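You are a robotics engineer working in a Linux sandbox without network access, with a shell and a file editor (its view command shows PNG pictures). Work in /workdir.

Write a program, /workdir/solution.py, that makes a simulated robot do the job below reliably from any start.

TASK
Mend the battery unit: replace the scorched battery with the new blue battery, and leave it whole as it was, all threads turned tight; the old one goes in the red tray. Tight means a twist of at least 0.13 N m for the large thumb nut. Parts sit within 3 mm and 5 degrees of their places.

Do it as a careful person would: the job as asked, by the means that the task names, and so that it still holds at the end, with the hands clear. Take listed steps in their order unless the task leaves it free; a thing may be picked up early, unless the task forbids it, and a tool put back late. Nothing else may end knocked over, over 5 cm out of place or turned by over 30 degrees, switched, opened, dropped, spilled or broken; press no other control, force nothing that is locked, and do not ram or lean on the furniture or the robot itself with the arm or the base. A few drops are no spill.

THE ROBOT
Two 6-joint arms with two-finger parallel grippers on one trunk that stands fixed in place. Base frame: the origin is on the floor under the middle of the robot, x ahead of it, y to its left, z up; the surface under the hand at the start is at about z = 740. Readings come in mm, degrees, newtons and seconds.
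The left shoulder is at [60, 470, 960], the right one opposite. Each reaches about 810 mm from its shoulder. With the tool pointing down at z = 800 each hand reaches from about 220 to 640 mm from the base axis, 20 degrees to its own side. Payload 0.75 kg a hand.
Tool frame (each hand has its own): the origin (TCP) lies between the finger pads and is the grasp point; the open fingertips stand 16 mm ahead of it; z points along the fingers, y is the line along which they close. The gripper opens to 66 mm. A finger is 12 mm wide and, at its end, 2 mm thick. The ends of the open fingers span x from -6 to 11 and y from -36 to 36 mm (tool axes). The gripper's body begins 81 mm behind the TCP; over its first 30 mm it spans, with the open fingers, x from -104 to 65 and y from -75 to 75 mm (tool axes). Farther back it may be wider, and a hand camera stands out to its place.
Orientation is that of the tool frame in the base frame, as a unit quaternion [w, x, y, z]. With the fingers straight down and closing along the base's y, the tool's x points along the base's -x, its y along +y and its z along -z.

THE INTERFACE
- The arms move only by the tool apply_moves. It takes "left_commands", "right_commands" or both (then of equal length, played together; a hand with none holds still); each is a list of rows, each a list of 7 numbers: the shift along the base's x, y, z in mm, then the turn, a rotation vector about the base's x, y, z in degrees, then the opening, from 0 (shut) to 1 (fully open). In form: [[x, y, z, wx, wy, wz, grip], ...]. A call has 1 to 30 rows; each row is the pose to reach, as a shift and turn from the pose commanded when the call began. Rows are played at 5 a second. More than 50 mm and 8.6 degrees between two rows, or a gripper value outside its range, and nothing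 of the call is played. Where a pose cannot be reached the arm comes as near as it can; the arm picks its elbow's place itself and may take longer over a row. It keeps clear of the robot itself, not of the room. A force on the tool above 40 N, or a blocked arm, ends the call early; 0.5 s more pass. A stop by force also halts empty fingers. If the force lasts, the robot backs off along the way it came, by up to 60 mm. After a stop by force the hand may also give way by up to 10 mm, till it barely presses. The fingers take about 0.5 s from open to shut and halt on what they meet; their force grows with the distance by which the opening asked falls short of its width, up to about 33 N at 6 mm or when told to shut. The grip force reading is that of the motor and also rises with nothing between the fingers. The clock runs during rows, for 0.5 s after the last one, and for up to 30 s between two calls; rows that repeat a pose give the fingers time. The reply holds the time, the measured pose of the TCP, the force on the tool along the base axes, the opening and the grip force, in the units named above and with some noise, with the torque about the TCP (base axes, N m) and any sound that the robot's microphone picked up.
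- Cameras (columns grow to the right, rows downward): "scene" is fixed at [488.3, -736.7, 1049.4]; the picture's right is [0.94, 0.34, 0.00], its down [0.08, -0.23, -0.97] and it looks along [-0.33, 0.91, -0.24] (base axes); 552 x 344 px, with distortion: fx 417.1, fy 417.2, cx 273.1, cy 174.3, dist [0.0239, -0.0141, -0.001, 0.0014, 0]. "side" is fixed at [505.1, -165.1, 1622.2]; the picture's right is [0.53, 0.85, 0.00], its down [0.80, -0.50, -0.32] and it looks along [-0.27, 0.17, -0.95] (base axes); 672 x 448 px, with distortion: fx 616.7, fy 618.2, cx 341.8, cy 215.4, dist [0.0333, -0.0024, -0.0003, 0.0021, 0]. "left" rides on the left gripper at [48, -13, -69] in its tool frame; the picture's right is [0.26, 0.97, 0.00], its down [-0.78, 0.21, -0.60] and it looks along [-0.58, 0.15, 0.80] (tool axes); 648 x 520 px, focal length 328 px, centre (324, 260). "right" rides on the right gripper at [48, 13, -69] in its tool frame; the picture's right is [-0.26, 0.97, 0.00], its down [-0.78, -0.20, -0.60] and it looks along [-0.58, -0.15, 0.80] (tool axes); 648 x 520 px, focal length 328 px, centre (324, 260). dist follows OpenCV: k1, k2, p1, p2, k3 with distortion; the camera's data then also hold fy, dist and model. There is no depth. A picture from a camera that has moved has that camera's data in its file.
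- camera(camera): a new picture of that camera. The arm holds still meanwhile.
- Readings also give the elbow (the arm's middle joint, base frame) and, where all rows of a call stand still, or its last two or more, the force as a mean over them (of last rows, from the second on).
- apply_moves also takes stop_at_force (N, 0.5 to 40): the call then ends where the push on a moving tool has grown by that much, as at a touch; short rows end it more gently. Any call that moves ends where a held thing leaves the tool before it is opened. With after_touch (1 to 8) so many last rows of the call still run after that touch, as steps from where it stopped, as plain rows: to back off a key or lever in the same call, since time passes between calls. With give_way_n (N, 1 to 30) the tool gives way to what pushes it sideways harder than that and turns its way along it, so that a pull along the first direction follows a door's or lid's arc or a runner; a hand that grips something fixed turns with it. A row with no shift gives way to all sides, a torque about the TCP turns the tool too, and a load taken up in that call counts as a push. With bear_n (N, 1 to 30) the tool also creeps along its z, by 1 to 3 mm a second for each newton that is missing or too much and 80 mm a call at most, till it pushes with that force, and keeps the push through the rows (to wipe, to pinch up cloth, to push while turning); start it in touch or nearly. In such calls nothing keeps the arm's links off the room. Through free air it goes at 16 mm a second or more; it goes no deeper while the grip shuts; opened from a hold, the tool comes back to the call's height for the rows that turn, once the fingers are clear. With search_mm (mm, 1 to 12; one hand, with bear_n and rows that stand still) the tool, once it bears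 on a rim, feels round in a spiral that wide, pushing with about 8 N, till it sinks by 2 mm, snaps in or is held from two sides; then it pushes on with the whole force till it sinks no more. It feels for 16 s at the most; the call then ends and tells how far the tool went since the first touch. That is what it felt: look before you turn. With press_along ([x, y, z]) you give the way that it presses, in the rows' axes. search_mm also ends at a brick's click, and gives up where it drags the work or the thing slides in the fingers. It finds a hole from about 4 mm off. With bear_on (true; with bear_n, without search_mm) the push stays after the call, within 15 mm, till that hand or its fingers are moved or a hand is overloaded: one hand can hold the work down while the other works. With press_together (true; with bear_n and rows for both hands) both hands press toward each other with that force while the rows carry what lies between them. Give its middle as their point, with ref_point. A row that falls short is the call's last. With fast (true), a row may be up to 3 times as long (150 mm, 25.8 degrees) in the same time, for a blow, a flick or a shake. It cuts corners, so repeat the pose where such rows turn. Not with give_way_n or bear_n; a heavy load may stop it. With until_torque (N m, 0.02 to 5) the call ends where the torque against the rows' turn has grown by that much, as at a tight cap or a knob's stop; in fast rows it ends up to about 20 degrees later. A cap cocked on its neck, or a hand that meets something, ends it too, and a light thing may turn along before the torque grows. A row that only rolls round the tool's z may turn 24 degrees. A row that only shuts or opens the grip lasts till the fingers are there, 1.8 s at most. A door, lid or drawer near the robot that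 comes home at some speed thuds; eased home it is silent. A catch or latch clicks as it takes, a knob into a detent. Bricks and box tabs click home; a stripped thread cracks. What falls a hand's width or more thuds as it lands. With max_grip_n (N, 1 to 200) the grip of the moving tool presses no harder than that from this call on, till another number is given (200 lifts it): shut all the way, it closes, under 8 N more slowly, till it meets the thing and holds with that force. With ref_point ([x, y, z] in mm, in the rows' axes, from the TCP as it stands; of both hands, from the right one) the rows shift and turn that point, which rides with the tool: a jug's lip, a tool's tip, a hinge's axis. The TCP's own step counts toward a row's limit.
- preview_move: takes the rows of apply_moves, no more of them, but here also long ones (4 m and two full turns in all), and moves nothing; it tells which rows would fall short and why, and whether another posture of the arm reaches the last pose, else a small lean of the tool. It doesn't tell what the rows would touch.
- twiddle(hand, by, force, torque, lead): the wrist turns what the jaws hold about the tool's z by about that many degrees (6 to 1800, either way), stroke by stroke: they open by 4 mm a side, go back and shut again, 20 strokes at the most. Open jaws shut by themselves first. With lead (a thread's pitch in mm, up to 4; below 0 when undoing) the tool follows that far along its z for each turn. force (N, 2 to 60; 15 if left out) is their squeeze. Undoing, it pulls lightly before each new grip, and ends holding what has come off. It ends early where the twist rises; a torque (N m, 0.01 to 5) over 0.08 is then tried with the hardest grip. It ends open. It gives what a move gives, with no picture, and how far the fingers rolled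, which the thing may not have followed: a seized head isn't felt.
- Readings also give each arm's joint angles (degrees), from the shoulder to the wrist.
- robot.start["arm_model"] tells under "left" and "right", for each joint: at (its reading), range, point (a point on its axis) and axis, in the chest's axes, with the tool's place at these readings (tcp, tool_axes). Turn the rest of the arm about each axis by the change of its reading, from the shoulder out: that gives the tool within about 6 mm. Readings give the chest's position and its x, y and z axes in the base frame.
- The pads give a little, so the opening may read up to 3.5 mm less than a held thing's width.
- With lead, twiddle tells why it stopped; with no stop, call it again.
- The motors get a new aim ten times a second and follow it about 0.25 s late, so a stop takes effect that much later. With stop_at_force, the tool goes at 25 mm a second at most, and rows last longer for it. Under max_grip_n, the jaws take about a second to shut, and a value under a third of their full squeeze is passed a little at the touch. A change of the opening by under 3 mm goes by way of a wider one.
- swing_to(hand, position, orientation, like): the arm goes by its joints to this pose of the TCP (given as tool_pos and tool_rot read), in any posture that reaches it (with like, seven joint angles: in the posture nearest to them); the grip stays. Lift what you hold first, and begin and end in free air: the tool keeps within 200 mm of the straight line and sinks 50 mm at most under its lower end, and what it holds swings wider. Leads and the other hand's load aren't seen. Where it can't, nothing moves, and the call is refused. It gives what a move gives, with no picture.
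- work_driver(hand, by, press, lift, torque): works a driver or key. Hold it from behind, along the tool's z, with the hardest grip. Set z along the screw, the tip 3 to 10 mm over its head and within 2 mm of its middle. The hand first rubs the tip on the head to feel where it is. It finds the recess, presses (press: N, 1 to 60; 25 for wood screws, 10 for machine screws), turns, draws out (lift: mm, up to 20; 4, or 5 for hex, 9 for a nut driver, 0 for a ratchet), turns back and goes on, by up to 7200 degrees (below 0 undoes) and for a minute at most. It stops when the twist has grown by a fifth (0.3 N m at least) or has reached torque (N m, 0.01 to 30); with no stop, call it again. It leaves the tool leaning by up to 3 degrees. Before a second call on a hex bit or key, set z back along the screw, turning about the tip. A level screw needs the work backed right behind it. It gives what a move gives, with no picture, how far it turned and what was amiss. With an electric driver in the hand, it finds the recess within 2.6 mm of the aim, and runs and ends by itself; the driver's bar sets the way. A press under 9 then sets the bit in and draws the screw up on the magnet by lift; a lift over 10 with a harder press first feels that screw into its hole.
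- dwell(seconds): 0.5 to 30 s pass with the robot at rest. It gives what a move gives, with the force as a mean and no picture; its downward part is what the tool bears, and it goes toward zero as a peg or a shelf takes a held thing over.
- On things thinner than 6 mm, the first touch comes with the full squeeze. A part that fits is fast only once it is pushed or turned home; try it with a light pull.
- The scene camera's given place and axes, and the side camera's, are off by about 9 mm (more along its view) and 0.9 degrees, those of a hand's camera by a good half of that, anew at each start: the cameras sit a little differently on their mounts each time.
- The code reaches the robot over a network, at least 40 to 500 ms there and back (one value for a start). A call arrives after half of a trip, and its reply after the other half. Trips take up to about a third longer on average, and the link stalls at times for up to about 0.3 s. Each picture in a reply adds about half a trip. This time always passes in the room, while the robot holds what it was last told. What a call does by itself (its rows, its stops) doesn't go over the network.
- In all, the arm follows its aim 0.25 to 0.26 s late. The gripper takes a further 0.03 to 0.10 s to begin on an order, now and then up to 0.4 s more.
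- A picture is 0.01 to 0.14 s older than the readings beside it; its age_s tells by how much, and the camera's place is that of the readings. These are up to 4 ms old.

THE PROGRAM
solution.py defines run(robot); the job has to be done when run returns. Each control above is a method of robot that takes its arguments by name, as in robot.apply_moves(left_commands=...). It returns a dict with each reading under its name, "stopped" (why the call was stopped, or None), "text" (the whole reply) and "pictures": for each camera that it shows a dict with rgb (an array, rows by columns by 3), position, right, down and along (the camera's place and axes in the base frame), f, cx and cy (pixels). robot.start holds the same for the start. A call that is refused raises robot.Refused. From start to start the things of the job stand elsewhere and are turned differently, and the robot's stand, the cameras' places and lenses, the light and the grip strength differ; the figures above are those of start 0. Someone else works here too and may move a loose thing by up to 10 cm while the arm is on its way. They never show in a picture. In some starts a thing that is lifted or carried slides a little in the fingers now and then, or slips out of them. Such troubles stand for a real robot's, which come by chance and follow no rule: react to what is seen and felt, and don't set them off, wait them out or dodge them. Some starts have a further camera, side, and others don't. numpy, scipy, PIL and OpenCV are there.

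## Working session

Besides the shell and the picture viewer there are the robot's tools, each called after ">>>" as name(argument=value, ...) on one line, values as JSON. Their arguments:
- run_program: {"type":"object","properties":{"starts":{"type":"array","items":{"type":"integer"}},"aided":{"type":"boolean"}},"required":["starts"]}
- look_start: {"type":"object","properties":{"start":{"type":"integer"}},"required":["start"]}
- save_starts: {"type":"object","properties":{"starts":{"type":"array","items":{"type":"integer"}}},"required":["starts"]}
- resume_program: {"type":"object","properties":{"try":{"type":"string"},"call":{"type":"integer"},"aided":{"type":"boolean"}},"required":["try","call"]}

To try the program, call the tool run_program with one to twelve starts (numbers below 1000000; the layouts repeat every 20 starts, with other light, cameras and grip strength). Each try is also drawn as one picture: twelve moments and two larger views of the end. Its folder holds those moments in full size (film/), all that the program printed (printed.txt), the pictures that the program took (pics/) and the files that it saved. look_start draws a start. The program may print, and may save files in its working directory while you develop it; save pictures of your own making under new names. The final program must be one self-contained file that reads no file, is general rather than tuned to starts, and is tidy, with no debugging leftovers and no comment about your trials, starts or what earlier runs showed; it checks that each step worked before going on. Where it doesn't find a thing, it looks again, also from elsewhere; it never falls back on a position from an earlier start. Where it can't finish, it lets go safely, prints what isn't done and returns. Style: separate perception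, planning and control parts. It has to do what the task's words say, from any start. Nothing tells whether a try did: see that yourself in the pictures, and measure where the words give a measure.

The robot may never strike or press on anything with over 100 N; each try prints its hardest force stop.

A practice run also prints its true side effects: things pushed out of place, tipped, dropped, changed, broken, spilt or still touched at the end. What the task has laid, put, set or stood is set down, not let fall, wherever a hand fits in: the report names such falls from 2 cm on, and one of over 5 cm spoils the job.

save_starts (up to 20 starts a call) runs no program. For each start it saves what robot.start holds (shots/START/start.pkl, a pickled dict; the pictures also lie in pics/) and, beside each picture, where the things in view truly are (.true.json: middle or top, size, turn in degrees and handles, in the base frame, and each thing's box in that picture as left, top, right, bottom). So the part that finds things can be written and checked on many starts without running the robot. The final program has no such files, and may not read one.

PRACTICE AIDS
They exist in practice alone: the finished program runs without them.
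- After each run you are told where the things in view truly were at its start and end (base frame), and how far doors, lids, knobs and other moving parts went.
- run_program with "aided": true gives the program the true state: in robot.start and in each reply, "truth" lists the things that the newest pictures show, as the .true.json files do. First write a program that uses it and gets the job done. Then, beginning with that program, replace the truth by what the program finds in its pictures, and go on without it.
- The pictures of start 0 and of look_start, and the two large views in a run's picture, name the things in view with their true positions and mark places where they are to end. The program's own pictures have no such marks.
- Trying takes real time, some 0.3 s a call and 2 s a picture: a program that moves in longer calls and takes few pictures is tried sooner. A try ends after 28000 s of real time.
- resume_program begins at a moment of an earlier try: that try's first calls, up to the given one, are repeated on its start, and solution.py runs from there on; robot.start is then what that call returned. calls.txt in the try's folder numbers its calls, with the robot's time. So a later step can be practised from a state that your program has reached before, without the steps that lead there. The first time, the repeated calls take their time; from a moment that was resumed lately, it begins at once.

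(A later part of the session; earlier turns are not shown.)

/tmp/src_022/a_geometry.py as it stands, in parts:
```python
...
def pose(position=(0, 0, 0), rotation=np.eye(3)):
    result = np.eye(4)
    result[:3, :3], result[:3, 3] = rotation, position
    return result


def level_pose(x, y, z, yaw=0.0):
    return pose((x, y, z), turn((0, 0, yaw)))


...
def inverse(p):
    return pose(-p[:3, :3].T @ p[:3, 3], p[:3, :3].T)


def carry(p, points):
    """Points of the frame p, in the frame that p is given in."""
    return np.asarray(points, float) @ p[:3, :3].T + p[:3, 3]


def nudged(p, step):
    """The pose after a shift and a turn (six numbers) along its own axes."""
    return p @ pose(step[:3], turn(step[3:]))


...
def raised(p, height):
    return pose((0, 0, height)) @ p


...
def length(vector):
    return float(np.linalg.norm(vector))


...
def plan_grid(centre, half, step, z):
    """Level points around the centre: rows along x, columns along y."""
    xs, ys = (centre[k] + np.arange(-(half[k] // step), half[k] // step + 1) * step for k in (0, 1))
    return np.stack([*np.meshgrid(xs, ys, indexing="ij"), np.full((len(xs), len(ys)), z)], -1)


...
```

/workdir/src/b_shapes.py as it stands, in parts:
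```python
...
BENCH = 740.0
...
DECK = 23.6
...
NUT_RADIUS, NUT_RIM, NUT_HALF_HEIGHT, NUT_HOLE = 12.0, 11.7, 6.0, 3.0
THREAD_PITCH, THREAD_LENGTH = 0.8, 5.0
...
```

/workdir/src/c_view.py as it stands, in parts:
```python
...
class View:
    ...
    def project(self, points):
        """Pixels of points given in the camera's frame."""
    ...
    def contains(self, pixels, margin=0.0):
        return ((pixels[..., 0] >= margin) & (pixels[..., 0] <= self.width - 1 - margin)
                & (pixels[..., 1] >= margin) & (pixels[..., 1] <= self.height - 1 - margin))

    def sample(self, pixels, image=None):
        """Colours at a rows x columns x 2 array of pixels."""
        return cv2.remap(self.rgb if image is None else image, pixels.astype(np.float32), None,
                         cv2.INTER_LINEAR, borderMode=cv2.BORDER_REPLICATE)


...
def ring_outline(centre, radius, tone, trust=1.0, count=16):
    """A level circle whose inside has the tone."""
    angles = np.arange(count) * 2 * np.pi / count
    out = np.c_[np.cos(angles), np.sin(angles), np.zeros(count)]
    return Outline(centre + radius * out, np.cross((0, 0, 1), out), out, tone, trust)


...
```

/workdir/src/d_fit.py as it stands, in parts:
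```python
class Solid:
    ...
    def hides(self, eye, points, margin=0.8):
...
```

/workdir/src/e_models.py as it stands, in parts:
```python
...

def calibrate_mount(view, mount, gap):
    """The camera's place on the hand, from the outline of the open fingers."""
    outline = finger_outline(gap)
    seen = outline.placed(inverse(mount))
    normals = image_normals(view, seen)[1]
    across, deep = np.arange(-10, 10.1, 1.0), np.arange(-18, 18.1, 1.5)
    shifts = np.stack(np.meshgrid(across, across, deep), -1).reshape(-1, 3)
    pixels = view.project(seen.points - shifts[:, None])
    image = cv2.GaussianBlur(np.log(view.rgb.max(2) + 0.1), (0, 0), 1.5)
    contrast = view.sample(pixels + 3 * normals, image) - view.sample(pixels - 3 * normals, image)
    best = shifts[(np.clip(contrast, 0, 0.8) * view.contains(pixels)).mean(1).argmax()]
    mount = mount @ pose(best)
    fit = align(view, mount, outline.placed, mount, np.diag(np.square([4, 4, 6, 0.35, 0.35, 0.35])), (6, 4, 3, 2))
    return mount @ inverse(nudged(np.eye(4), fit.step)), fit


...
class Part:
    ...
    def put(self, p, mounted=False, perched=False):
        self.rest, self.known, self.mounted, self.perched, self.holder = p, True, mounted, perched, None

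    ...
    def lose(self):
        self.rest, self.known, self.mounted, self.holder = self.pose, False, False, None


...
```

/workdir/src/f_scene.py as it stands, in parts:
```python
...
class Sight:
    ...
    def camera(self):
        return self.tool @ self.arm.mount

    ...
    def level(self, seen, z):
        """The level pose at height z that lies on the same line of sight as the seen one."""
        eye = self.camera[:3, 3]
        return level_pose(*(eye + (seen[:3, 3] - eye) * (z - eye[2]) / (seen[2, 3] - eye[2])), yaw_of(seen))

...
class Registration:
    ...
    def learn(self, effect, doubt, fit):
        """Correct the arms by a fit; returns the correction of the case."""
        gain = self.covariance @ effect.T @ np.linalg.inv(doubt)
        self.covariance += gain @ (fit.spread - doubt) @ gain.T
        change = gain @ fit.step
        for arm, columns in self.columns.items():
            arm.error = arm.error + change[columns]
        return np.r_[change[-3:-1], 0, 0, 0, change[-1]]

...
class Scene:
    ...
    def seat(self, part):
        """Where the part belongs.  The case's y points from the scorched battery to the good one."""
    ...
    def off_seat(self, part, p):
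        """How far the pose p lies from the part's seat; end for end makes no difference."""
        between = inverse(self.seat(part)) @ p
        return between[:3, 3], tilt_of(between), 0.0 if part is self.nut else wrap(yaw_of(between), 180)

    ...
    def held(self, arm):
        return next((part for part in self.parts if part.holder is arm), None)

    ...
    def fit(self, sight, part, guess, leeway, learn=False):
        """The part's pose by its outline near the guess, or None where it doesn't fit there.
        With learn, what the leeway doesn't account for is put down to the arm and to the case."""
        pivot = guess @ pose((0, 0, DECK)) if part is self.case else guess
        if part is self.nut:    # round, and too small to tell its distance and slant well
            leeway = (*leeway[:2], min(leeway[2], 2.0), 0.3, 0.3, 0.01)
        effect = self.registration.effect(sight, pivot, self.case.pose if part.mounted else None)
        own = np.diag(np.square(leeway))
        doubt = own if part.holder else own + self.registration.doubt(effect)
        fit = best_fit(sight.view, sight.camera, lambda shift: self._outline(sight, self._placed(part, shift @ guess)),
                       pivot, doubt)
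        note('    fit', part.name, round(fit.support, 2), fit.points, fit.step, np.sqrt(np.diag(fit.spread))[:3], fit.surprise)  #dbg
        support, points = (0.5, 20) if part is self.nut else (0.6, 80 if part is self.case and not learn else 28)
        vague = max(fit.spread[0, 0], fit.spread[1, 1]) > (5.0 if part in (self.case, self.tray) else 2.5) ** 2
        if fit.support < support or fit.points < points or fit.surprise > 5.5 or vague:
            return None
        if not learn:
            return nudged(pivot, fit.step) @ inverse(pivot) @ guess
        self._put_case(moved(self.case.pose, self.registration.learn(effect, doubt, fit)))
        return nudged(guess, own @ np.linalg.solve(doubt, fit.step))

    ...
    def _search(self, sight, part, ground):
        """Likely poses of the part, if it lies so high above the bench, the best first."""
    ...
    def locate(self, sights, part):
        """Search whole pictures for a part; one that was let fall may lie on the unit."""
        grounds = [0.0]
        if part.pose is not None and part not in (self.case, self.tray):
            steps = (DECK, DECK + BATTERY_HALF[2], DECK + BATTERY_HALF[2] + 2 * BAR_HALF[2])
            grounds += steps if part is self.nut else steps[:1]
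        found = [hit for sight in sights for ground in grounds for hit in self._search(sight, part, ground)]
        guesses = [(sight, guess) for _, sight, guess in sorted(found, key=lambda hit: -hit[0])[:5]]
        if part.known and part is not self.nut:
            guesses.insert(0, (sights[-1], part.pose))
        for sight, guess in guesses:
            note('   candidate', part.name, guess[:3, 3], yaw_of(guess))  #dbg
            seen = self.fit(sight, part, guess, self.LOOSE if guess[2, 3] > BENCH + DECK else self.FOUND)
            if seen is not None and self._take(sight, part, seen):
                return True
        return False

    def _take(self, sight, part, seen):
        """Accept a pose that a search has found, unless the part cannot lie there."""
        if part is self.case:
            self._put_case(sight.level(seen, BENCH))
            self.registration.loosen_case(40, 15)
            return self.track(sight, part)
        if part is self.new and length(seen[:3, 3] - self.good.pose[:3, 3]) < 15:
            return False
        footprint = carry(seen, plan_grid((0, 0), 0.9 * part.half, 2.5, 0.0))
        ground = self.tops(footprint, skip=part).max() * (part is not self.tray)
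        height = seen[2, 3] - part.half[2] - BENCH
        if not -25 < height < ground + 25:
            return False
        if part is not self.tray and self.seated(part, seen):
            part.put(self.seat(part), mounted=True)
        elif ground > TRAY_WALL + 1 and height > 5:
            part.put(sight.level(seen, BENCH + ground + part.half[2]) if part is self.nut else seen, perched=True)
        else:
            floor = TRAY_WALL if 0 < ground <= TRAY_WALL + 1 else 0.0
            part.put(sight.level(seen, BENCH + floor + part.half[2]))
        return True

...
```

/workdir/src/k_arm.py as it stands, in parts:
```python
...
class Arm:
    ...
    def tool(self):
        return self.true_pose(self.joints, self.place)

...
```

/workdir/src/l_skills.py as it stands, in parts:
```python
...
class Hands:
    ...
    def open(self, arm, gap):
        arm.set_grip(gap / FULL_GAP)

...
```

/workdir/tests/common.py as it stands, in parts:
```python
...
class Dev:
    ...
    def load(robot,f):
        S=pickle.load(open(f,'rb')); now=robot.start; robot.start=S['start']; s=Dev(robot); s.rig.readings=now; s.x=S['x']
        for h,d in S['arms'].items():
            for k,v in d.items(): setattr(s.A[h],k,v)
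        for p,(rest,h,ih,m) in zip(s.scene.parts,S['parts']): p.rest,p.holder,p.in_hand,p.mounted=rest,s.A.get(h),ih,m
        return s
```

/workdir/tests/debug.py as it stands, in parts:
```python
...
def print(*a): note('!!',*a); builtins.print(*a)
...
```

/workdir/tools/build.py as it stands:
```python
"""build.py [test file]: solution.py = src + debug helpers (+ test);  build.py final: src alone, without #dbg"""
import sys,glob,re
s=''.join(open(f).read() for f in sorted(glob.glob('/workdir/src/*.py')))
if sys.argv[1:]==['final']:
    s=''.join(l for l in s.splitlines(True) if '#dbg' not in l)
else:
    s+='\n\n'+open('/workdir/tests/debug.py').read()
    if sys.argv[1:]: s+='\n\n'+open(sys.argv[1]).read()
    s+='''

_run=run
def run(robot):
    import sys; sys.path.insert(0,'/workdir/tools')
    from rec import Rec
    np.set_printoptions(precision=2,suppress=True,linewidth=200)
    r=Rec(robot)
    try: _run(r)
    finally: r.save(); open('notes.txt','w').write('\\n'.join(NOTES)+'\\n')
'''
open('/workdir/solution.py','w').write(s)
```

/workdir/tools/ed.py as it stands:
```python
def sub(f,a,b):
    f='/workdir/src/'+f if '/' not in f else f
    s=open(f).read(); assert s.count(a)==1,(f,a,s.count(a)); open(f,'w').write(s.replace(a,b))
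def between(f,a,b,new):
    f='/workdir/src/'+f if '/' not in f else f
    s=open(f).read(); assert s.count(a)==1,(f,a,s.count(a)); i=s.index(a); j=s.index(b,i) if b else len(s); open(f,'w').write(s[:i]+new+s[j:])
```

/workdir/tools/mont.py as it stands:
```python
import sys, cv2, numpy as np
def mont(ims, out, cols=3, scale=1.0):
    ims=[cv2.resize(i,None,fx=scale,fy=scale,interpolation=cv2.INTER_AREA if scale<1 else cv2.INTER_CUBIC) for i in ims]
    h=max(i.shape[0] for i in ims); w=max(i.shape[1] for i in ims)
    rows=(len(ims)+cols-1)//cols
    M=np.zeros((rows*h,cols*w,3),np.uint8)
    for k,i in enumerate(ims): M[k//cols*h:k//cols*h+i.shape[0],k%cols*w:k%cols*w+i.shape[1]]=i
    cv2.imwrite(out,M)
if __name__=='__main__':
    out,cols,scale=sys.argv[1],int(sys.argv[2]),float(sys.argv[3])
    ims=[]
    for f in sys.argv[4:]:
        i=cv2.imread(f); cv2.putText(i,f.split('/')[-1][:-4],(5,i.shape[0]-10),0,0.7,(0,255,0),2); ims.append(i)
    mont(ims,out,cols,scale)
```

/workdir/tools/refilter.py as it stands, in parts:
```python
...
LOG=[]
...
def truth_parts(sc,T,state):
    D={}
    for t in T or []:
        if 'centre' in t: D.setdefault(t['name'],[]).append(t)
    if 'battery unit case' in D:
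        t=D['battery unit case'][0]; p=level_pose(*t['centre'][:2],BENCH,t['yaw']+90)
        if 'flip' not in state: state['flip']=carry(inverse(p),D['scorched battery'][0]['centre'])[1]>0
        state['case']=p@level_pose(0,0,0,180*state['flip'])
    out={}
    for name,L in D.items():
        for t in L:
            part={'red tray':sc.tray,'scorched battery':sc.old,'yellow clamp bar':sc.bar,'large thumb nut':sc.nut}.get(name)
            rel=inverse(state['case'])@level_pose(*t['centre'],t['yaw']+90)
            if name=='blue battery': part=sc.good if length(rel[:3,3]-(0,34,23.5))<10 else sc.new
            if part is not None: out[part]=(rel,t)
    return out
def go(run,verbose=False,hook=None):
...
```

```bash
cd /workdir/tools; sed -i "s/        if 'centre' in t: D.setdefault/        if 'centre' in t and 'yaw' in t: D.setdefault/" refilter.py; time (python3 refilter.py 022_start19 022_start5 > /tmp/t1.txt 2>&1 & python3 refilter.py 022_start4 022_start1  > /tmp/t2.txt 2>&1; wait); cat /tmp/t1.txt /tmp/t2.txt
```

```text
numpy/linalg/_linalg.py:2828: RuntimeWarning: overflow encountered in multiply
  s = (x.conj() * x).real
/workdir/src/d_fit.py:25: RuntimeWarning: overflow encountered in matmul
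  return Solid(normals, self.distances + normals @ p[:3, 3])
/workdir/src/a_geometry.py:45: RuntimeWarning: overflow encountered in matmul
  return pose(-p[:3, :3].T @ p[:3, 3], p[:3, :3].T)
numpy/_core/numeric.py:1754: RuntimeWarning: invalid value encountered in multiply
  tmp = np.multiply(a2, b1, out=...)
numpy/_core/numeric.py:1756: RuntimeWarning: invalid value encountered in multiply
  multiply(a2, b0, out=cp1)
numpy/_core/numeric.py:1760: RuntimeWarning: invalid value encountered in multiply
  multiply(a1, b0, out=tmp)
022_start19 left survey [True, True, True] case [-1.65 -1.1   0.19] err [ 0.3  0.2 -0.3 -1.1  1.9 -2.9  1.3 -1.2  0.5]
022_start19 right survey [True, True, True] case [-1.85 -1.64  0.06] err [ 1.   0.   0.1 -2.4  0.1 -0.5 -0.   0.1 -0.1]
    red tray [ 3.36 -0.29  0.  ]
    new battery [-0.84 -0.25  0.5 ]
   132 right case False 0.23 21 [ 0.02  2.92  1.59  0.12 -0.24  0.09] [3.18 0.95 1.81] 1.1 z 73
Traceback (most recent call last):
  File "/workdir/tools/refilter.py", line 73, in <module>
    for run in sys.argv[1:]: go(run)
                             ~~^^^^^
  File "/workdir/tools/refilter.py", line 62, in go
    rec('case',sc.track(s,sc.case))
               ~~~~~~~~^^^^^^^^^^^
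  File "/workdir/src/f_scene.py", line 242, in track
    seen = self.fit(sight, part, part.pose, leeway, learn=not part.perched) if part.known else None
           ~~~~~~~~^^^^^^^^^^^^^^^^^^^^^^^^^^^^^^^^^^^^^^^^^^^^^^^^^^^^^^^^
  File "/workdir/src/f_scene.py", line 186, in fit
    fit = best_fit(sight.view, sight.camera, lambda shift: self._outline(sight, self._placed(part, shift @ guess)),
  File "/workdir/src/d_fit.py", line 116, in best_fit
    fits = [align(view, camera, outline_from, pivot, doubt, (10, 6, 4, 3, 2))]
            ~~~~~^^^^^^^^^^^^^^^^^^^^^^^^^^^^^^^^^^^^^^^^^^^^^^^^^^^^^^^^^^^^
  File "/workdir/src/d_fit.py", line 59, in align
    outline = outline_from(frame @ inverse(pivot)).placed(to_camera)
              ~~~~~~~~~~~~^^^^^^^^^^^^^^^^^^^^^^^^
  File "/workdir/src/f_scene.py", line 186, in <lambda>
    fit = best_fit(sight.view, sight.camera, lambda shift: self._outline(sight, self._placed(part, shift @ guess)),
                                                           ~~~~~~~~~~~~~^^^^^^^^^^^^^^^^^^^^^^^^^^^^^^^^^^^^^^^^^^
  File "/workdir/src/f_scene.py", line 172, in _outline
    return Outline.joined(
           ~~~~~~~~~~~~~~^
  File "/workdir/src/c_view.py", line 113, in joined
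    parts = list(parts) + [Outline()]
            ~~~~^^^^^^^
  File "/workdir/src/f_scene.py", line 173, in <genexpr>
    in_sight(part.outline(carry(inverse(p), eye)).placed(p), eye,
             ~~~~~~~~~~~~^^^^^^^^^^^^^^^^^^^^^^^^
  File "/workdir/src/e_models.py", line 131, in <lambda>
    return Part(name, BATTERY_HALF, lambda eye: battery_outline(eye, colour), solid, bands, rounding=BATTERY_ROUNDING)
                                                ~~~~~~~~~~~~~~~^^^^^^^^^^^^^
  File "/workdir/src/e_models.py", line 44, in battery_outline
    parts = [box_outline(eye, BATTERY_HALF, BATTERY_ROUNDING, tone, foot_trust=0.3)]
             ~~~~~~~~~~~^^^^^^^^^^^^^^^^^^^^^^^^^^^^^^^^^^^^^^^^^^^^^^^^^^^^^^^^^^^
  File "/workdir/src/c_view.py", line 161, in box_outline
    parts.append(line_outline(edge - run, edge + run, out, tone, weight))
                 ~~~~~~~~~~~~^^^^^^^^^^^^^^^^^^^^^^^^^^^^^^^^^^^^^^^^^^^
  File "/workdir/src/c_view.py", line 120, in line_outline
    count = max(2, int(length(end - start) / spacing))
                   ~~~^^^^^^^^^^^^^^^^^^^^^^^^^^^^^^^
ValueError: cannot convert float NaN to integer
/workdir/src/d_fit.py:25: RuntimeWarning: overflow encountered in matmul
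  return Solid(normals, self.distances + normals @ p[:3, 3])
numpy/linalg/_linalg.py:2828: RuntimeWarning: overflow encountered in multiply
  s = (x.conj() * x).real
/workdir/src/a_geometry.py:45: RuntimeWarning: overflow encountered in matmul
  return pose(-p[:3, :3].T @ p[:3, 3], p[:3, :3].T)
numpy/_core/numeric.py:1754: RuntimeWarning: invalid value encountered in multiply
  tmp = np.multiply(a2, b1, out=...)
numpy/_core/numeric.py:1756: RuntimeWarning: invalid value encountered in multiply
  multiply(a2, b0, out=cp1)
numpy/_core/numeric.py:1760: RuntimeWarning: invalid value encountered in multiply
  multiply(a1, b0, out=tmp)
022_start4 left survey [False, True, True] case [-10.82   4.05  -3.83] err [ 2.   0.1 -0.7 -6.5 -0.6 -4.2 -3.2 -0.3 -0.1]
022_start4 right survey [True, True, True] case [ 1.64  6.35 -1.33] err [-0.5  0.2 -0.1  2.   1.7  5.2  2.1  1.9  0.9]
    red tray [ 3.67 -0.92  0.  ]
    new battery [-1.03  2.65  0.5 ]
Traceback (most recent call last):
  File "/workdir/tools/refilter.py", line 73, in <module>
    for run in sys.argv[1:]: go(run)
                             ~~^^^^^
  File "/workdir/tools/refilter.py", line 62, in go
    rec('case',sc.track(s,sc.case))
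               ~~~~~~~~^^^^^^^^^^^
  File "/workdir/src/f_scene.py", line 242, in track
    seen = self.fit(sight, part, part.pose, leeway, learn=not part.perched) if part.known else None
           ~~~~~~~~^^^^^^^^^^^^^^^^^^^^^^^^^^^^^^^^^^^^^^^^^^^^^^^^^^^^^^^^
  File "/workdir/src/f_scene.py", line 186, in fit
    fit = best_fit(sight.view, sight.camera, lambda shift: self._outline(sight, self._placed(part, shift @ guess)),
  File "/workdir/src/d_fit.py", line 116, in best_fit
    fits = [align(view, camera, outline_from, pivot, doubt, (10, 6, 4, 3, 2))]
            ~~~~~^^^^^^^^^^^^^^^^^^^^^^^^^^^^^^^^^^^^^^^^^^^^^^^^^^^^^^^^^^^^
  File "/workdir/src/d_fit.py", line 59, in align
    outline = outline_from(frame @ inverse(pivot)).placed(to_camera)
              ~~~~~~~~~~~~^^^^^^^^^^^^^^^^^^^^^^^^
  File "/workdir/src/f_scene.py", line 186, in <lambda>
    fit = best_fit(sight.view, sight.camera, lambda shift: self._outline(sight, self._placed(part, shift @ guess)),
                                                           ~~~~~~~~~~~~~^^^^^^^^^^^^^^^^^^^^^^^^^^^^^^^^^^^^^^^^^^
  File "/workdir/src/f_scene.py", line 172, in _outline
    return Outline.joined(
           ~~~~~~~~~~~~~~^
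  File "/workdir/src/c_view.py", line 113, in joined
    parts = list(parts) + [Outline()]
            ~~~~^^^^^^^
  File "/workdir/src/f_scene.py", line 173, in <genexpr>
    in_sight(part.outline(carry(inverse(p), eye)).placed(p), eye,
             ~~~~~~~~~~~~^^^^^^^^^^^^^^^^^^^^^^^^
  File "/workdir/src/e_models.py", line 37, in case_outline
    parts = [box_outline(eye - middle, CASE_HALF, CASE_ROUNDING, "dark", foot_trust=0.0).placed(pose(middle))]
             ~~~~~~~~~~~^^^^^^^^^^^^^^^^^^^^^^^^^^^^^^^^^^^^^^^^^^^^^^^^^^^^^^^^^^^^^^^^
  File "/workdir/src/c_view.py", line 161, in box_outline
    parts.append(line_outline(edge - run, edge + run, out, tone, weight))
                 ~~~~~~~~~~~~^^^^^^^^^^^^^^^^^^^^^^^^^^^^^^^^^^^^^^^^^^^
  File "/workdir/src/c_view.py", line 120, in line_outline
    count = max(2, int(length(end - start) / spacing))
                   ~~~^^^^^^^^^^^^^^^^^^^^^^^^^^^^^^^
ValueError: cannot convert float NaN to integer
real	0m11.305s
user	0m19.511s
sys	0m0.466s
```

```bash
cd /workdir/tools; python3 - <<'E'
from ed import *
sub('a_geometry.py','    return pose(-p[:3, :3].T @ p[:3, 3], p[:3, :3].T)','    return np.linalg.inv(p)')
sub('f_scene.py','''        self.covariance += gain @ (fit.spread - doubt) @ gain.T
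''','''        self.covariance = (self.covariance + self.covariance.T) / 2 + gain @ (fit.spread - doubt) @ gain.T
''')
E
time (python3 refilter.py 022_start19 022_start5 > /tmp/t1.txt 2>&1 & python3 refilter.py 022_start4 022_start1  > /tmp/t2.txt 2>&1; wait); cat /tmp/t1.txt /tmp/t2.txt | cut -c1-200 | head -120
```

```text
022_start19 left survey [True, True, True] case [-1.57 -1.16  0.2 ] err [ 0.3  0.2 -0.3 -1.1  1.9 -2.9  1.3 -1.1  0.5]
022_start19 right survey [True, True, True] case [-1.79 -1.67  0.06] err [ 1.  -0.   0.1 -2.4  0.1 -0.5 -0.   0.1 -0.1]
    red tray [ 3.34 -0.32  0.  ]
    new battery [-0.86 -0.26  0.5 ]
  case                   76/83 support min 0.81 med 0.96 step rms [0.66 0.66 0.49 0.11 0.14 0.29] max [3.  3.6 3.1 0.5 0.5 1.9] surprise med 0.6
  rise                   16/16 support min 0.69 med 0.78 step rms [0.12 0.13 0.39 0.04 0.04 0.  ] max [0.2 0.3 1.  0.1 0.1 0. ] surprise med 0.5
  held thumb nut         7/7 support min 0.72 med 0.79 step rms [0.4  0.32 0.61 0.01 0.01 0.  ] max [0.7 0.7 1.2 0.  0.  0. ] surprise med 0.3
  thumb nut              3/3 support min 0.70 med 0.73 step rms [1.26 0.65 0.1  0.01 0.01 0.  ] max [1.6 1.  0.2 0.  0.  0. ] surprise med 0.4
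  held clamp bar         5/5 support min 0.95 med 0.95 step rms [0.03 0.54 0.24 0.21 0.61 0.26] max [0.1 1.  0.5 0.4 1.  0.6] surprise med 0.3
  clamp bar              3/3 support min 0.96 med 0.96 step rms [0.43 0.53 0.37 0.27 0.05 0.14] max [0.7 0.8 0.5 0.3 0.1 0.2] surprise med 0.7
  held scorched battery  8/8 support min 0.97 med 0.99 step rms [0.24 0.06 0.1  0.56 0.21 0.14] max [0.4 0.1 0.2 0.8 0.4 0.4] surprise med 0.2
  scorched battery       7/7 support min 1.00 med 1.00 step rms [1.14 1.29 0.52 0.2  0.11 0.41] max [2.5 2.9 0.9 0.3 0.2 0.8] surprise med 0.8
  red tray               5/5 support min 0.97 med 0.98 step rms [2.21 1.2  0.62 0.11 0.23 0.15] max [4.8 2.5 0.9 0.2 0.3 0.3] surprise med 1.0
  new battery            5/5 support min 1.00 med 1.00 step rms [0.72 0.83 0.31 0.13 0.05 0.2 ] max [1.3 1.8 0.4 0.2 0.1 0.4] surprise med 0.6
  held new battery       8/8 support min 0.96 med 0.99 step rms [0.56 0.07 0.27 0.31 0.5  0.15] max [1.5 0.1 0.7 0.5 1.1 0.4] surprise med 0.2
022_start5 left survey [True, True, False] case [-2.6   2.4  -1.25] err [ 1.6 -0.  -0.3 -4.8  0.5 -2.7 -1.2 -1.1  0.1]
022_start5 right survey [True, True, False] case [ 0.27  1.64 -0.6 ] err [ 0.3  0.2  0.  -1.4  0.5  2.5 -0.2  1.4  0.2]
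    red tray [ 1.41 -0.03  0.  ]
    new battery [ 0.38 -0.72  0.5 ]
  case                   49/57 support min 0.81 med 0.93 step rms [0.83 0.83 0.48 0.14 0.12 0.18] max [2.6 2.6 2.4 0.4 0.4 0.9] surprise med 0.6
  rise                   15/15 support min 0.53 med 0.62 step rms [0.1  0.15 0.46 0.04 0.03 0.  ] max [0.2 0.5 0.9 0.1 0.1 0. ] surprise med 0.5
  held thumb nut         7/7 support min 0.70 med 0.83 step rms [0.36 0.45 0.75 0.01 0.01 0.  ] max [0.8 0.6 1.1 0.  0.  0. ] surprise med 0.4
  thumb nut              3/3 support min 0.77 med 0.83 step rms [1.46 1.46 0.16 0.01 0.01 0.03] max [2.2 2.3 0.2 0.  0.  0. ] surprise med 0.5
  held clamp bar         7/7 support min 0.85 med 0.93 step rms [0.18 1.18 0.95 0.55 0.86 0.23] max [0.3 2.4 1.5 1.1 1.6 0.5] surprise med 0.3
  clamp bar              3/3 support min 0.90 med 0.91 step rms [1.26 1.65 0.42 0.39 0.12 0.37] max [1.9 2.2 0.7 0.5 0.1 0.6] surprise med 1.1
  held scorched battery  2/2 support min 0.99 med 0.99 step rms [0.15 0.06 0.47 0.29 0.45 0.07] max [0.2 0.1 0.7 0.3 0.5 0.1] surprise med 0.2
  red tray               2/2 support min 0.94 med 0.94 step rms [0.44 0.29 0.19 0.12 0.05 0.41] max [0.6 0.4 0.2 0.1 0.1 0.6] surprise med 0.4
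  scorched battery       1/1 support min 1.00 med 1.00 step rms [1.6  2.22 0.3  0.02 0.1  0.19] max [1.6 2.2 0.3 0.  0.1 0.2] surprise med 0.9
  new battery            2/2 support min 0.95 med 0.96 step rms [0.13 0.14 0.14 0.08 0.03 0.05] max [0.2 0.2 0.2 0.1 0.  0.1] surprise med 0.3
  held new battery       10/10 support min 0.94 med 0.97 step rms [0.19 0.13 0.58 0.59 1.65 0.17] max [0.6 0.3 1.5 1.4 3.8 0.4] surprise med 0.3
022_start4 left survey [False, True, True] case [-10.86   4.03  -3.84] err [ 2.   0.1 -0.7 -6.5 -0.6 -4.2 -3.2 -0.3 -0.1]
022_start4 right survey [True, True, True] case [ 1.71  6.44 -1.32] err [-0.5  0.2 -0.1  2.   1.7  5.2  2.   1.8  1. ]
    red tray [ 3.65 -0.93  0.  ]
    new battery [-1.04  2.67  0.5 ]
  case                   77/86 support min 0.85 med 0.97 step rms [1.29 1.15 0.93 0.14 0.21 0.2 ] max [5.6 3.5 4.1 0.4 0.8 1.1] surprise med 0.7
  rise                   8/8 support min 0.70 med 0.78 step rms [0.08 0.04 0.34 0.02 0.02 0.  ] max [0.2 0.1 0.6 0.  0.1 0. ] surprise med 0.3
  held thumb nut         2/3 support min 0.56 med 0.74 step rms [0.44 0.86 0.63 0.01 0.01 0.  ] max [0.6 1.2 0.9 0.  0.  0. ] surprise med 0.5
  thumb nut              1/1 support min 0.80 med 0.80 step rms [0.04 0.65 0.03 0.01 0.01 0.  ] max [0.  0.6 0.  0.  0.  0. ] surprise med 0.1
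  held clamp bar         24/24 support min 0.92 med 0.93 step rms [0.1  0.57 0.29 0.6  0.21 0.13] max [0.2 1.5 0.7 2.5 0.5 0.6] surprise med 0.2
  clamp bar              13/13 support min 0.95 med 0.96 step rms [1.42 1.17 0.61 0.11 0.13 0.36] max [3.6 3.1 0.9 0.3 0.3 1.1] surprise med 1.1
  held scorched battery  2/2 support min 0.99 med 0.99 step rms [0.31 0.21 0.4  0.4  0.6  0.15] max [0.4 0.3 0.6 0.5 0.6 0.2] surprise med 0.3
  red tray               3/3 support min 0.93 med 0.97 step rms [2.07 2.15 0.26 0.09 0.15 0.38] max [3.6 3.6 0.4 0.1 0.2 0.6] surprise med 0.4
  scorched battery       2/2 support min 1.00 med 1.00 step rms [0.53 1.59 0.2  0.11 0.08 0.67] max [0.7 2.2 0.2 0.1 0.1 0.9] surprise med 0.6
  new battery            4/4 support min 0.97 med 0.99 step rms [5.26 1.02 1.38 0.13 0.31 0.77] max [8.4 1.8 2.5 0.2 0.4 1.1] surprise med 1.6
  held new battery       5/5 support min 0.93 med 0.98 step rms [1.28 0.04 0.15 0.39 0.47 0.35] max [2.1 0.1 0.2 0.6 0.6 0.8] surprise med 0.2
022_start1 left survey [True, True, True] case [ 5.06  0.78 -0.25] err [-0.3 -0.2 -0.1  0.3 -1.2 -1.3 -1.4  0.7 -0.4]
022_start1 right survey [True, True, True] case [ 3.72 -0.92 -0.29] err [-0.1 -0.   0.1 -0.9 -0.6  3.  -0.8  0.7  0.5]
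    red tray [ 0.63 -0.46  0.  ]
    new battery [-0.25  0.4   0.5 ]
   282 right held new battery True 0.99 120 [  0.99  -0.07  -0.06   0.02 -10.88  -0.17] [0.06 0.07 0.16] 3.6 z 76
  case                   98/119 support min 0.75 med 0.96 step rms [0.5  0.65 0.49 0.13 0.13 0.14] max [2.  1.9 1.4 0.4 0.7 0.6] surprise med 0.5
  rise                   8/8 support min 0.64 med 0.72 step rms [0.05 0.04 0.52 0.01 0.02 0.  ] max [0.1 0.1 0.9 0.  0.  0. ] surprise med 0.4
  held thumb nut         3/3 support min 0.66 med 0.67 step rms [0.48 0.12 1.03 0.01 0.01 0.  ] max [0.5 0.2 1.3 0.  0.  0. ] surprise med 0.5
  thumb nut              6/6 support min 0.55 med 0.85 step rms [0.39 0.36 0.12 0.01 0.02 0.  ] max [0.9 0.8 0.3 0.  0.  0. ] surprise med 0.1
  held clamp bar         6/6 support min 0.93 med 0.94 step rms [0.11 0.68 0.35 0.69 0.61 0.1 ] max [0.2 1.6 0.5 1.  1.  0.2] surprise med 0.4
  clamp bar              8/8 support min 0.88 med 0.93 step rms [0.43 0.95 0.45 0.15 0.16 0.34] max [0.7 1.7 0.9 0.4 0.3 0.7] surprise med 0.7
  held scorched battery  2/2 support min 0.99 med 0.99 step rms [0.31 0.03 0.09 0.22 0.25 0.3 ] max [0.4 0.  0.1 0.2 0.3 0.4] surprise med 0.2
  red tray               2/2 support min 1.00 med 1.00 step rms [0.12 0.07 0.14 0.02 0.04 0.05] max [0.2 0.1 0.2 0.  0.  0.1] surprise med 0.2
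  scorched battery       1/1 support min 1.00 med 1.00 step rms [1.52 2.81 0.41 0.01 0.11 0.68] max [1.5 2.8 0.4 0.  0.1 0.7] surprise med 1.1
  new battery            18/18 support min 0.93 med 1.00 step rms [0.46 1.12 0.45 0.42 2.47 0.26] max [ 1.1  3.6  0.7  1.3 10.2  0.7] surprise med 0.3
  held new battery       13/13 support min 0.92 med 0.98 step rms [0.7  0.07 0.42 0.2  3.18 0.08] max [ 2.1  0.2  1.   0.4 10.9  0.2] surprise med 0.2
real	0m24.863s
user	0m47.404s
sys	0m0.677s
```

```bash
cd /workdir; sed -n 170,200p runs/022_start5/notes.txt | cut -c1-160; python3 - <<'E'
import sys; sys.path.insert(0,'tools')
from dev import *
L=pickle.load(open('runs/022_start5/log.pkl','rb'))
for i in range(196,210):
    n,k,r=L[i]; print(i,n,r.get('left_tool_pos'),r.get('left_joint angles'),r.get('stopped'), [(t['centre'],t['yaw']) for t in r.get('truth',[]) if 'clamp' in t['name']])
for i in range(90,112):
    n,k,r=L[i]
    if n=='camera': print(i,[(t['centre'],t['yaw']) for t in r.get('truth',[]) if 'clamp' in t['name']])
E
cat runs/022_start5/printed.txt
```

```text
look left case call 196
    fit new battery 0.96 110 [ 0.06 -0.02  0.   -0.13 -0.34  0.09] [0.09 0.09 0.19]
    fit case 0.87 79 [ 0.01  0.84  0.16  0.17 -0.22 -0.11] [0.42 0.12 0.13]
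line up [ 0.46 -0.52  0.91 -0.92 -0.72 -0.25]
pass 9.60 ([-0.06  0.31  4.77] 0.48 -0.07)
home 2.26 ([0.59 0.38 3.62] 0.14 0.25)
look left case call 202
    fit case 0.97 290 [-0.66  0.01 -0.37 -0.14 -0.17 -0.2 ] [0.08 0.05 0.11]
    fit new battery 1.00 132 [-0.05  0.1   0.69  0.47  0.44 -0.01] [0.13 0.09 0.37]
seated ([-0.05  0.1   0.69] 0.64 -0.01)
== put on the clamp bar 0 call 202 t 439.50
fetch clamp bar left False 7 roll -73.00
look left clamp bar call 204
    fit case 0.02 3 [ 3.82 -3.59  1.97 -0.22  0.14  1.09] [3.47 8.42 2.63]
    fit case 0.03 4 [-0.03 -2.68  2.53 -0.29  0.21  0.44] [15.   12.98  4.31]
    fit clamp bar 0.00 0 [0. 0. 0. 0. 0. 0.] [10. 10.  4.]
    fit clamp bar 0.00 0 [0. 0. 0. 0. 0. 0.] [15. 15.  8.]
   candidate clamp bar 0.41 [322.65 339.02 745.  ] 160.00
    fit clamp bar 0.80 72 [ -9.12   2.24 -10.77   0.8    0.39  -5.6 ] [0.74 0.5  1.61]
!! Trying to put on the clamp bar: the clamp bar has been moved.
== put on the clamp bar 1 call 204 t 445.80
fetch clamp bar left False 10 roll -88.00
look left clamp bar call 206
    fit case 0.10 27 [ 6.79 -4.7   3.42 -0.87 -0.33 -2.57] [1.51 7.7  2.3 ]
    fit case 0.54 119 [34.73 -2.91 -4.98  9.7  -1.1  -4.24] [ 1.73 10.46  3.43]
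    fit clamp bar 0.93 149 [-7.28  0.71 -0.23 -0.94  0.07  0.25] [0.16 0.51 0.85]
look left clamp bar call 208
    fit case 0.00 0 [-0.  0.  0.  0.  0. -0.] [10. 10.  4.]
    fit case 0.00 0 [-0.  0.  0.  0.  0. -0.] [15. 15.  8.]
    fit clamp bar 0.95 143 [ 2.52 -2.35  0.1  -0.36  0.6   0.29] [0.11 0.35 0.39]
at clamp bar [ 0.83 -0.11  0.09 -0.02 -0.2   0.1 ]
196 camera None None None [([265.0, 293.0, 745.0], -122.0)]
197 apply_moves [293.9, -20.9, 791.7] [62.9, 50.1, 0.0, 62.5, 4.8, 67.9, -114.3] None [([265.0, 293.0, 745.0], -122.0)]
198 apply_moves [294.0, -20.5, 782.3] [63.0, 50.6, 0.0, 63.5, 4.5, 66.0, -114.5] None [([265.0, 293.0, 745.0], -122.0)]
199 apply_moves [294.6, -20.4, 781.1] [62.9, 50.5, 0.0, 63.9, 4.5, 65.3, -114.3] None [([265.0, 293.0, 745.0], -122.0)]
200 apply_moves [294.0, -23.2, 781.4] [63.1, 50.4, 0.0, 64.1, 4.6, 64.5, -114.7] None [([265.0, 293.0, 745.0], -122.0)]
201 apply_moves [294.0, -23.2, 816.3] [63.1, 47.4, 0.0, 62.8, 4.4, 69.0, -114.4] None [([265.0, 293.0, 745.0], -122.0)]
202 camera None None None [([265.0, 293.0, 745.0], -122.0)]
203 apply_moves [261.0, 290.3, 814.6] [39.9, 3.9, 0.0, 139.6, 4.7, 33.2, -78.9] None [([324.0, 335.0, 745.0], -122.0)]
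204 camera None None None [([324.0, 335.0, 745.0], -122.0)]
205 apply_moves [319.2, 332.1, 814.3] [25.8, 9.8, 0.0, 130.8, 4.9, 41.4, -93.5] None [([324.0, 335.0, 745.0], -122.0)]
206 camera None None None [([324.0, 335.0, 745.0], -122.0)]
207 apply_moves [322.6, 329.1, 777.8] [26.6, 16.7, 0.0, 130.8, 4.1, 34.4, -92.1] None [([324.0, 335.0, 745.0], -122.0)]
208 camera None None None [([324.0, 335.0, 745.0], -122.0)]
209 apply_moves [322.4, 331.6, 757.2] [26.5, 20.1, 0.0, 131.8, 3.8, 29.3, -91.7] None [([324.0, 335.0, 745.0], -122.0)]
94 [([314.0, 11.0, 778.0], -90.0)]
96 [([314.0, 11.0, 778.0], -90.0)]
98 [([314.0, 11.0, 778.0], -90.0)]
105 [([313.0, 13.0, 801.0], -90.0)]
107 [([268.0, 291.0, 783.0], -122.0)]
Trying to put on the clamp bar: the clamp bar has been moved.
The thumb nut is tight at about 0.29 N m.
The battery unit is mended.
```

```bash
cd /workdir/tools; cat > /tmp/loc1.py <<'E'
import sys; sys.path.insert(0,'/workdir/tools')
import refilter as R
from refilter import *
OUT=[]
def hook(job,s):
    sc=job.scene; part=sc.nut
    if part.holder or sc.held(s.arm) or not part.known or s.tool[2,3]<BENCH+50: return
    keep=dict(part.__dict__); true=part.pose.copy(); rng=np.random.default_rng(s.call)
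    part.lose(); part.rest=level_pose(*s.tool[:2,3],BENCH+6)
    px=s.view.project(carry(inverse(s.camera),true[:3,3])); vis=bool(s.view.contains(px,10)) and not any(f.hides(s.camera[:3,3],true[None,:3,3])[0] for f in s.fingers) and np.abs(true[:2,3]-s.tool[:2,3]).max()<140
    found=[hit for g in (0,DECK,DECK+9.5,DECK+19.5) for hit in sc._search(s,part,g)]
    hit=False
    for score,_,guess in sorted(found,key=lambda h:-h[0])[:6]:
        R.LOG.clear(); seen=sc.fit(s,part,guess,sc.FOUND); f=R.LOG[-1]
        p=nudged(guess,f[4]); good=length(s.level(p,true[2,3])[:2,3]-true[:2,3])<4; hit|=good
        OUT.append((good,score,f[2],f[3],s.file,p,s.camera,s.view,guess[2,3]-BENCH,keep['mounted']))
    if vis and not hit and not keep['mounted']: print('missed',s.call,'z',s.tool[2,3]-BENCH,px)
    part.__dict__.update(keep)
import io,contextlib
for run in sys.argv[2:]:
    b=io.StringIO()
    with contextlib.redirect_stdout(b): go(run,hook=hook)
    print(run,[l for l in b.getvalue().splitlines() if 'missed' in l])
ims=[]
res=[]
for good,score,sup,n,file,p,cam,view,z,m in OUT:
    g=plan_grid(p[:2,3],(20,20),0.5,p[2,3]+6); im=view.sample(view.project(carry(inverse(cam),g)))
    res.append((good,score,sup,n,z,m,im,length(cam[:3,3]-p[:3,3])))
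pickle.dump(res,open('/tmp/loc_%s.pkl'%sys.argv[1],'wb'))
E
time (python3 /tmp/loc1.py a 022_start19 022_start5 021_start0 & python3 /tmp/loc1.py b 022_start4 022_start1; wait)
cat > /tmp/loc2.py <<'E'
import pickle,numpy as np,cv2
R=pickle.load(open('/tmp/loc_a.pkl','rb'))+pickle.load(open('/tmp/loc_b.pkl','rb'))
T=sorted([r for r in R if r[0]],key=lambda r:r[2]); F=sorted([r for r in R if not r[0]],key=lambda r:-r[2])
print(len(T),len(F)); print([r[2] for r in T]); print([r[2] for r in F[:40]])
def tile(r):
    im=np.clip(r[6]*200,0,255).astype(np.uint8)[...,::-1].copy(); cv2.putText(im,'%.2f %.2f'%(r[1],r[2]),(1,10),0,.35,(0,255,0)); cv2.putText(im,'%d %d'%(r[4],r[7]),(1,78),0,.35,(0,255,0)); return im
rows=[np.hstack([tile(r) for r in L]) for L in (T[:12],T[12:24],T[-12:],F[:12],F[12:24],F[24:36])]
cv2.imwrite('/workdir/view/a.jpg',np.vstack(rows))
E
python3 /tmp/loc2.py
```

```text
Still running in the background as job /tmp/bash_jobs.1000/ee6e13bd923c (pid 4177).
```

View /workdir/view/a.jpg

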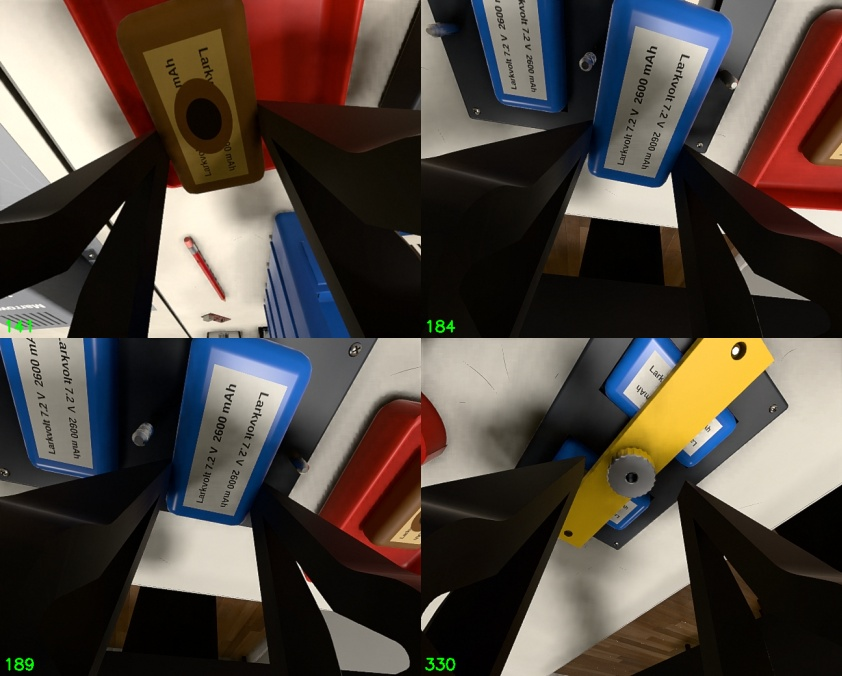

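```bash
J=/tmp/bash_jobs.1000/ee6e13bd923c; cat $J/rc 2>/dev/null; cat $J/stdout | cut -c1-600; cat $J/stderr | tail; ps aux --sort=-%cpu | head -5 | cut -c1-200; free -m
```

```text
1
022_start19 []
022_start5 []
021_start0 []
bash: line 153:  4182 Killed                     python3 /tmp/loc1.py b 022_start4 022_start1

real	28m33.674s
user	3m29.659s
sys	14m4.395s
Traceback (most recent call last):
  File "/tmp/loc2.py", line 2, in <module>
    R=pickle.load(open('/tmp/loc_a.pkl','rb'))+pickle.load(open('/tmp/loc_b.pkl','rb'))
                                                           ~~~~^^^^^^^^^^^^^^^^^^^^^^^
FileNotFoundError: [Errno 2] No such file or directory: '/tmp/loc_b.pkl'
USER       PID %CPU %MEM    VSZ   RSS TTY      STAT START   TIME COMMAND
root        51 10.3  0.0      0     0 ?        S    19:42  24:32 [kswapd0]
root       353  0.4  0.0      0     0 ?        I<   19:42   1:10 [kworker/1:1H-kblockd]
root         1  0.2  0.3  65304 13304 ?        S<Ll 19:42   0:34 /process_api --firecracker-init --addr 0.0.0.0:2024 --max-ws-buffer-size 32768 --block-local-connections --log-vsock-port 5002 --contro
               total        used        free      shared  buff/cache   available
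Mem:            3984         263        3821          13          48        3721
Swap:              0           0           0
```

```bash
cd /workdir/tools; python3 - <<'E'
s=open('/tmp/loc1.py').read()
s=s.replace("OUT.append((good,score,f[2],f[3],s.file,p,s.camera,s.view,guess[2,3]-BENCH,keep['mounted']))","g=plan_grid(p[:2,3],(20,20),0.5,p[2,3]+6); im=s.view.sample(s.view.project(carry(inverse(s.camera),g))); OUT.append((good,score,f[2],f[3],guess[2,3]-BENCH,keep['mounted'],im,length(s.camera[:3,3]-p[:3,3])))")
s=s[:s.index('ims=[]')]+"pickle.dump(OUT,open('/tmp/loc_%s.pkl'%sys.argv[1],'wb'))\n"
open('/tmp/loc1.py','w').write(s)
E
ulimit -v 3000000; time timeout 500 python3 /tmp/loc1.py b 022_start4 022_start1; python3 /tmp/loc2.py
```

```text
022_start4 []
022_start1 []
101 905
[0.41, 0.55, 0.55, 0.55, 0.59, 0.59, 0.64, 0.64, 0.66, 0.66, 0.7, 0.71, 0.72, 0.72, 0.72, 0.72, 0.73, 0.73, 0.75, 0.76, 0.78, 0.78, 0.78, 0.78, 0.78, 0.78, 0.78, 0.8, 0.8, 0.8, 0.8, 0.8, 0.8, 0.8, 0.8, 0.8, 0.81, 0.81, 0.81, 0.81, 0.83, 0.83, 0.83, 0.84, 0.84, 0.84, 0.84, 0.84, 0.84, 0.84, 0.86, 0.86, 0.86, 0.86, 0.86, 0.88, 0.88, 0.88, 0.88, 0.88, 0.89, 0.89, 0.89, 0.89, 0.91, 0.91, 0.92, 0.92, 0.92, 0.92, 0.92, 0.94, 0.94, 0.94, 0.95, 0.95, 0.95, 0.95, 0.95, 0.95, 0.96, 0.96, 0.97, 0.97, 0.97, 0.98, 1.0, 1.0, 1.0, 1.0, 1.0, 1.0, 1.0, 1.0, 1.0, 1.0, 1.0, 1.0, 1.0, 1.0, 1.0]
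[0.92, 0.83, 0.8, 0.77, 0.73, 0.73, 0.73, 0.72, 0.71, 0.71, 0.7, 0.7, 0.69, 0.69, 0.69, 0.69, 0.69, 0.68, 0.68, 0.68, 0.68, 0.67, 0.67, 0.67, 0.67, 0.67, 0.67, 0.66, 0.66, 0.66, 0.66, 0.65, 0.65, 0.65, 0.65, 0.65, 0.64, 0.64, 0.64, 0.64]
real	1m38.058s
user	2m33.148s
sys	0m0.469s
```

View /workdir/view/a.jpg

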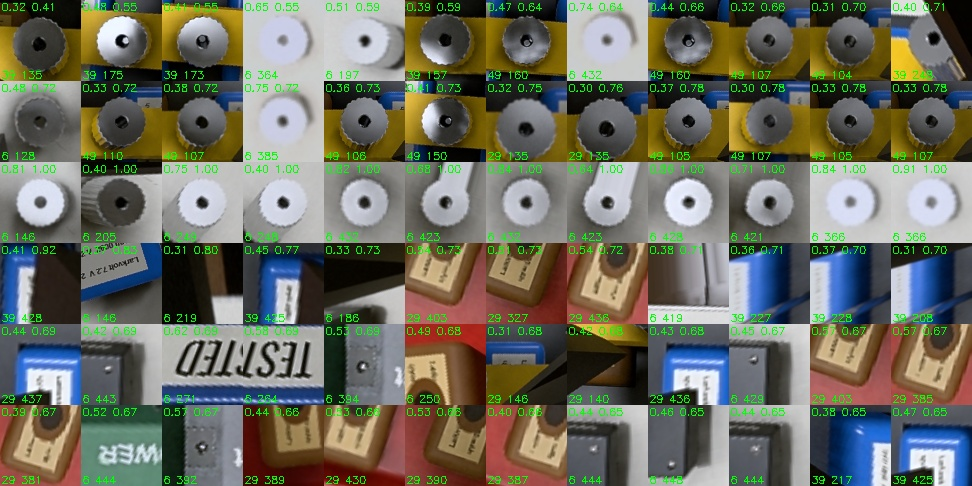

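```bash
cd /workdir/tools; cat > /tmp/loc3.py <<'E'
import pickle,numpy as np,cv2
np.set_printoptions(precision=2,suppress=True,linewidth=200)
R=pickle.load(open('/tmp/loc_a.pkl','rb'))+pickle.load(open('/tmp/loc_b.pkl','rb'))
def feat(im):
    a=np.arange(24)*np.pi/12; r=np.array([1.2,5.5,7.5,9.5])
    px=np.stack([40+2*r[:,None]*np.cos(a),40+2*r[:,None]*np.sin(a)],-1).astype(np.float32)
    c=cv2.remap(im,px,None,cv2.INTER_LINEAR); v=c.max(2); face=v[1:]
    sat=((v-c.min(2))/(v+0.1))[1:].mean()
    lv=np.log(v+0.1)
    rough=np.abs(np.diff(lv[1:],axis=0)).mean()
    dark=np.percentile(lv[1],25)-np.median(lv[0])
    return sat,rough,dark
F=np.array([(r[0],r[5],r[2],r[7],*feat(r[6])) for r in R],float)
for name,m in (('loose',(F[:,0]==1)&(F[:,1]==0)),('mounted',(F[:,0]==1)&(F[:,1]==1))):
    print(name,m.sum()); print(np.percentile(F[m][:,4:],[0,5,25,50,75,95,100],axis=0).T)
m=(F[:,0]==0)&(F[:,2]>0.45)&(F[:,4]<0.25)&(F[:,5]<0.2)&(F[:,6]>0.1); print(F[m])
E
python3 /tmp/loc3.py
```

```text
loose 59
[[0.01 0.03 0.05 0.07 0.09 0.11 0.13]
 [0.   0.   0.01 0.02 0.03 0.06 0.15]
 [0.21 0.31 0.81 1.09 1.28 1.63 1.87]]
mounted 42
[[ 0.02  0.02  0.03  0.04  0.05  0.07  0.08]
 [ 0.03  0.04  0.05  0.06  0.08  0.13  0.18]
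 [-0.33  0.2   0.59  0.93  1.15  1.48  1.82]]
[[  0.     1.     0.53 261.     0.22   0.18   0.2 ]
 [  0.     0.     0.65 448.29   0.08   0.08   0.12]
 [  0.     0.     0.52 418.87   0.07   0.1    0.16]
 [  0.     0.     0.61 394.95   0.05   0.12   0.11]
 [  0.     0.     0.47 366.86   0.05   0.13   0.15]
 [  0.     0.     0.47 408.09   0.03   0.07   0.49]
 [  0.     0.     0.69 394.91   0.05   0.09   0.23]
 [  0.     0.     0.5  395.29   0.06   0.15   0.4 ]]
```

```bash
cd /workdir/tools; python3 - <<'E'
from ed import *
sub('e_models.py','''def calibrate_mount(''','''def shows_nut(view, seen):
    """Whether the picture has the nut's plain, colourless face around a darker hole at this pose
    in the camera's frame."""
    rings = [ring_outline(np.array([0, 0, NUT_HALF_HEIGHT]), radius, "metal", count=24).points
             for radius in (1.2, 5.5, 7.5, 9.5)]
    colours = view.sample(view.project(carry(seen, rings)))
    level = np.log(colours.max(2) + 0.1)
    saturation = 1 - (colours.min(2) + 0.1) / (colours.max(2) + 0.1)
    return (saturation[1:].mean() < 0.2 and np.abs(np.diff(level[1:], axis=0)).mean() < 0.16
            and np.percentile(level[1], 25) - np.median(level[0]) > 0.18)


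def calibrate_mount(''')
sub('f_scene.py','''        found = [hit for sight in sights for ground in grounds for hit in self._search(sight, part, ground)]
        guesses = [(sight, guess) for _, sight, guess in sorted(found, key=lambda hit: -hit[0])[:5]]
        if part.known and part is not self.nut:
            guesses.insert(0, (sights[-1], part.pose))
''','''        found = [hit for sight in sights for ground in grounds for hit in self._search(sight, part, ground)]
        guesses = [(sight, guess) for _, sight, guess in sorted(found, key=lambda hit: -hit[0])[:7]]
        if part is self.nut and self.bar.mounted:
            guesses.insert(0, (sights[-1], raised(self.seat(part), THREAD_LENGTH / 2)))
        elif part.known:
            guesses.insert(0, (sights[-1], part.pose))
''')
sub('f_scene.py','''        if part is self.new and length(seen[:3, 3] - self.good.pose[:3, 3]) < 15:
            return False
''','''        if part is self.new and length(seen[:3, 3] - self.good.pose[:3, 3]) < 15:
            return False
        if part is self.nut and not shows_nut(sight.view, inverse(sight.camera) @ seen):
            return False
        if part is self.nut and self.bar.mounted and length(self.off_seat(part, seen)[0][:2]) < 2.5:
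            part.put(raised(self.seat(part), np.clip(self.off_seat(part, seen)[0][2], 0, THREAD_LENGTH)), mounted=True)
            return True
''')
sub('f_scene.py',"(0.6, 80 if part is self.case and not learn else 28)","(0.65, 80 if part is self.case and not learn else 28)")
sub('f_scene.py',"support, points = (0.5, 20) if","support, points = (0.45, 20) if")
E
cd /workdir; python3 tools/build.py; python3 -c "import solution"
```

```text
(no output)
```

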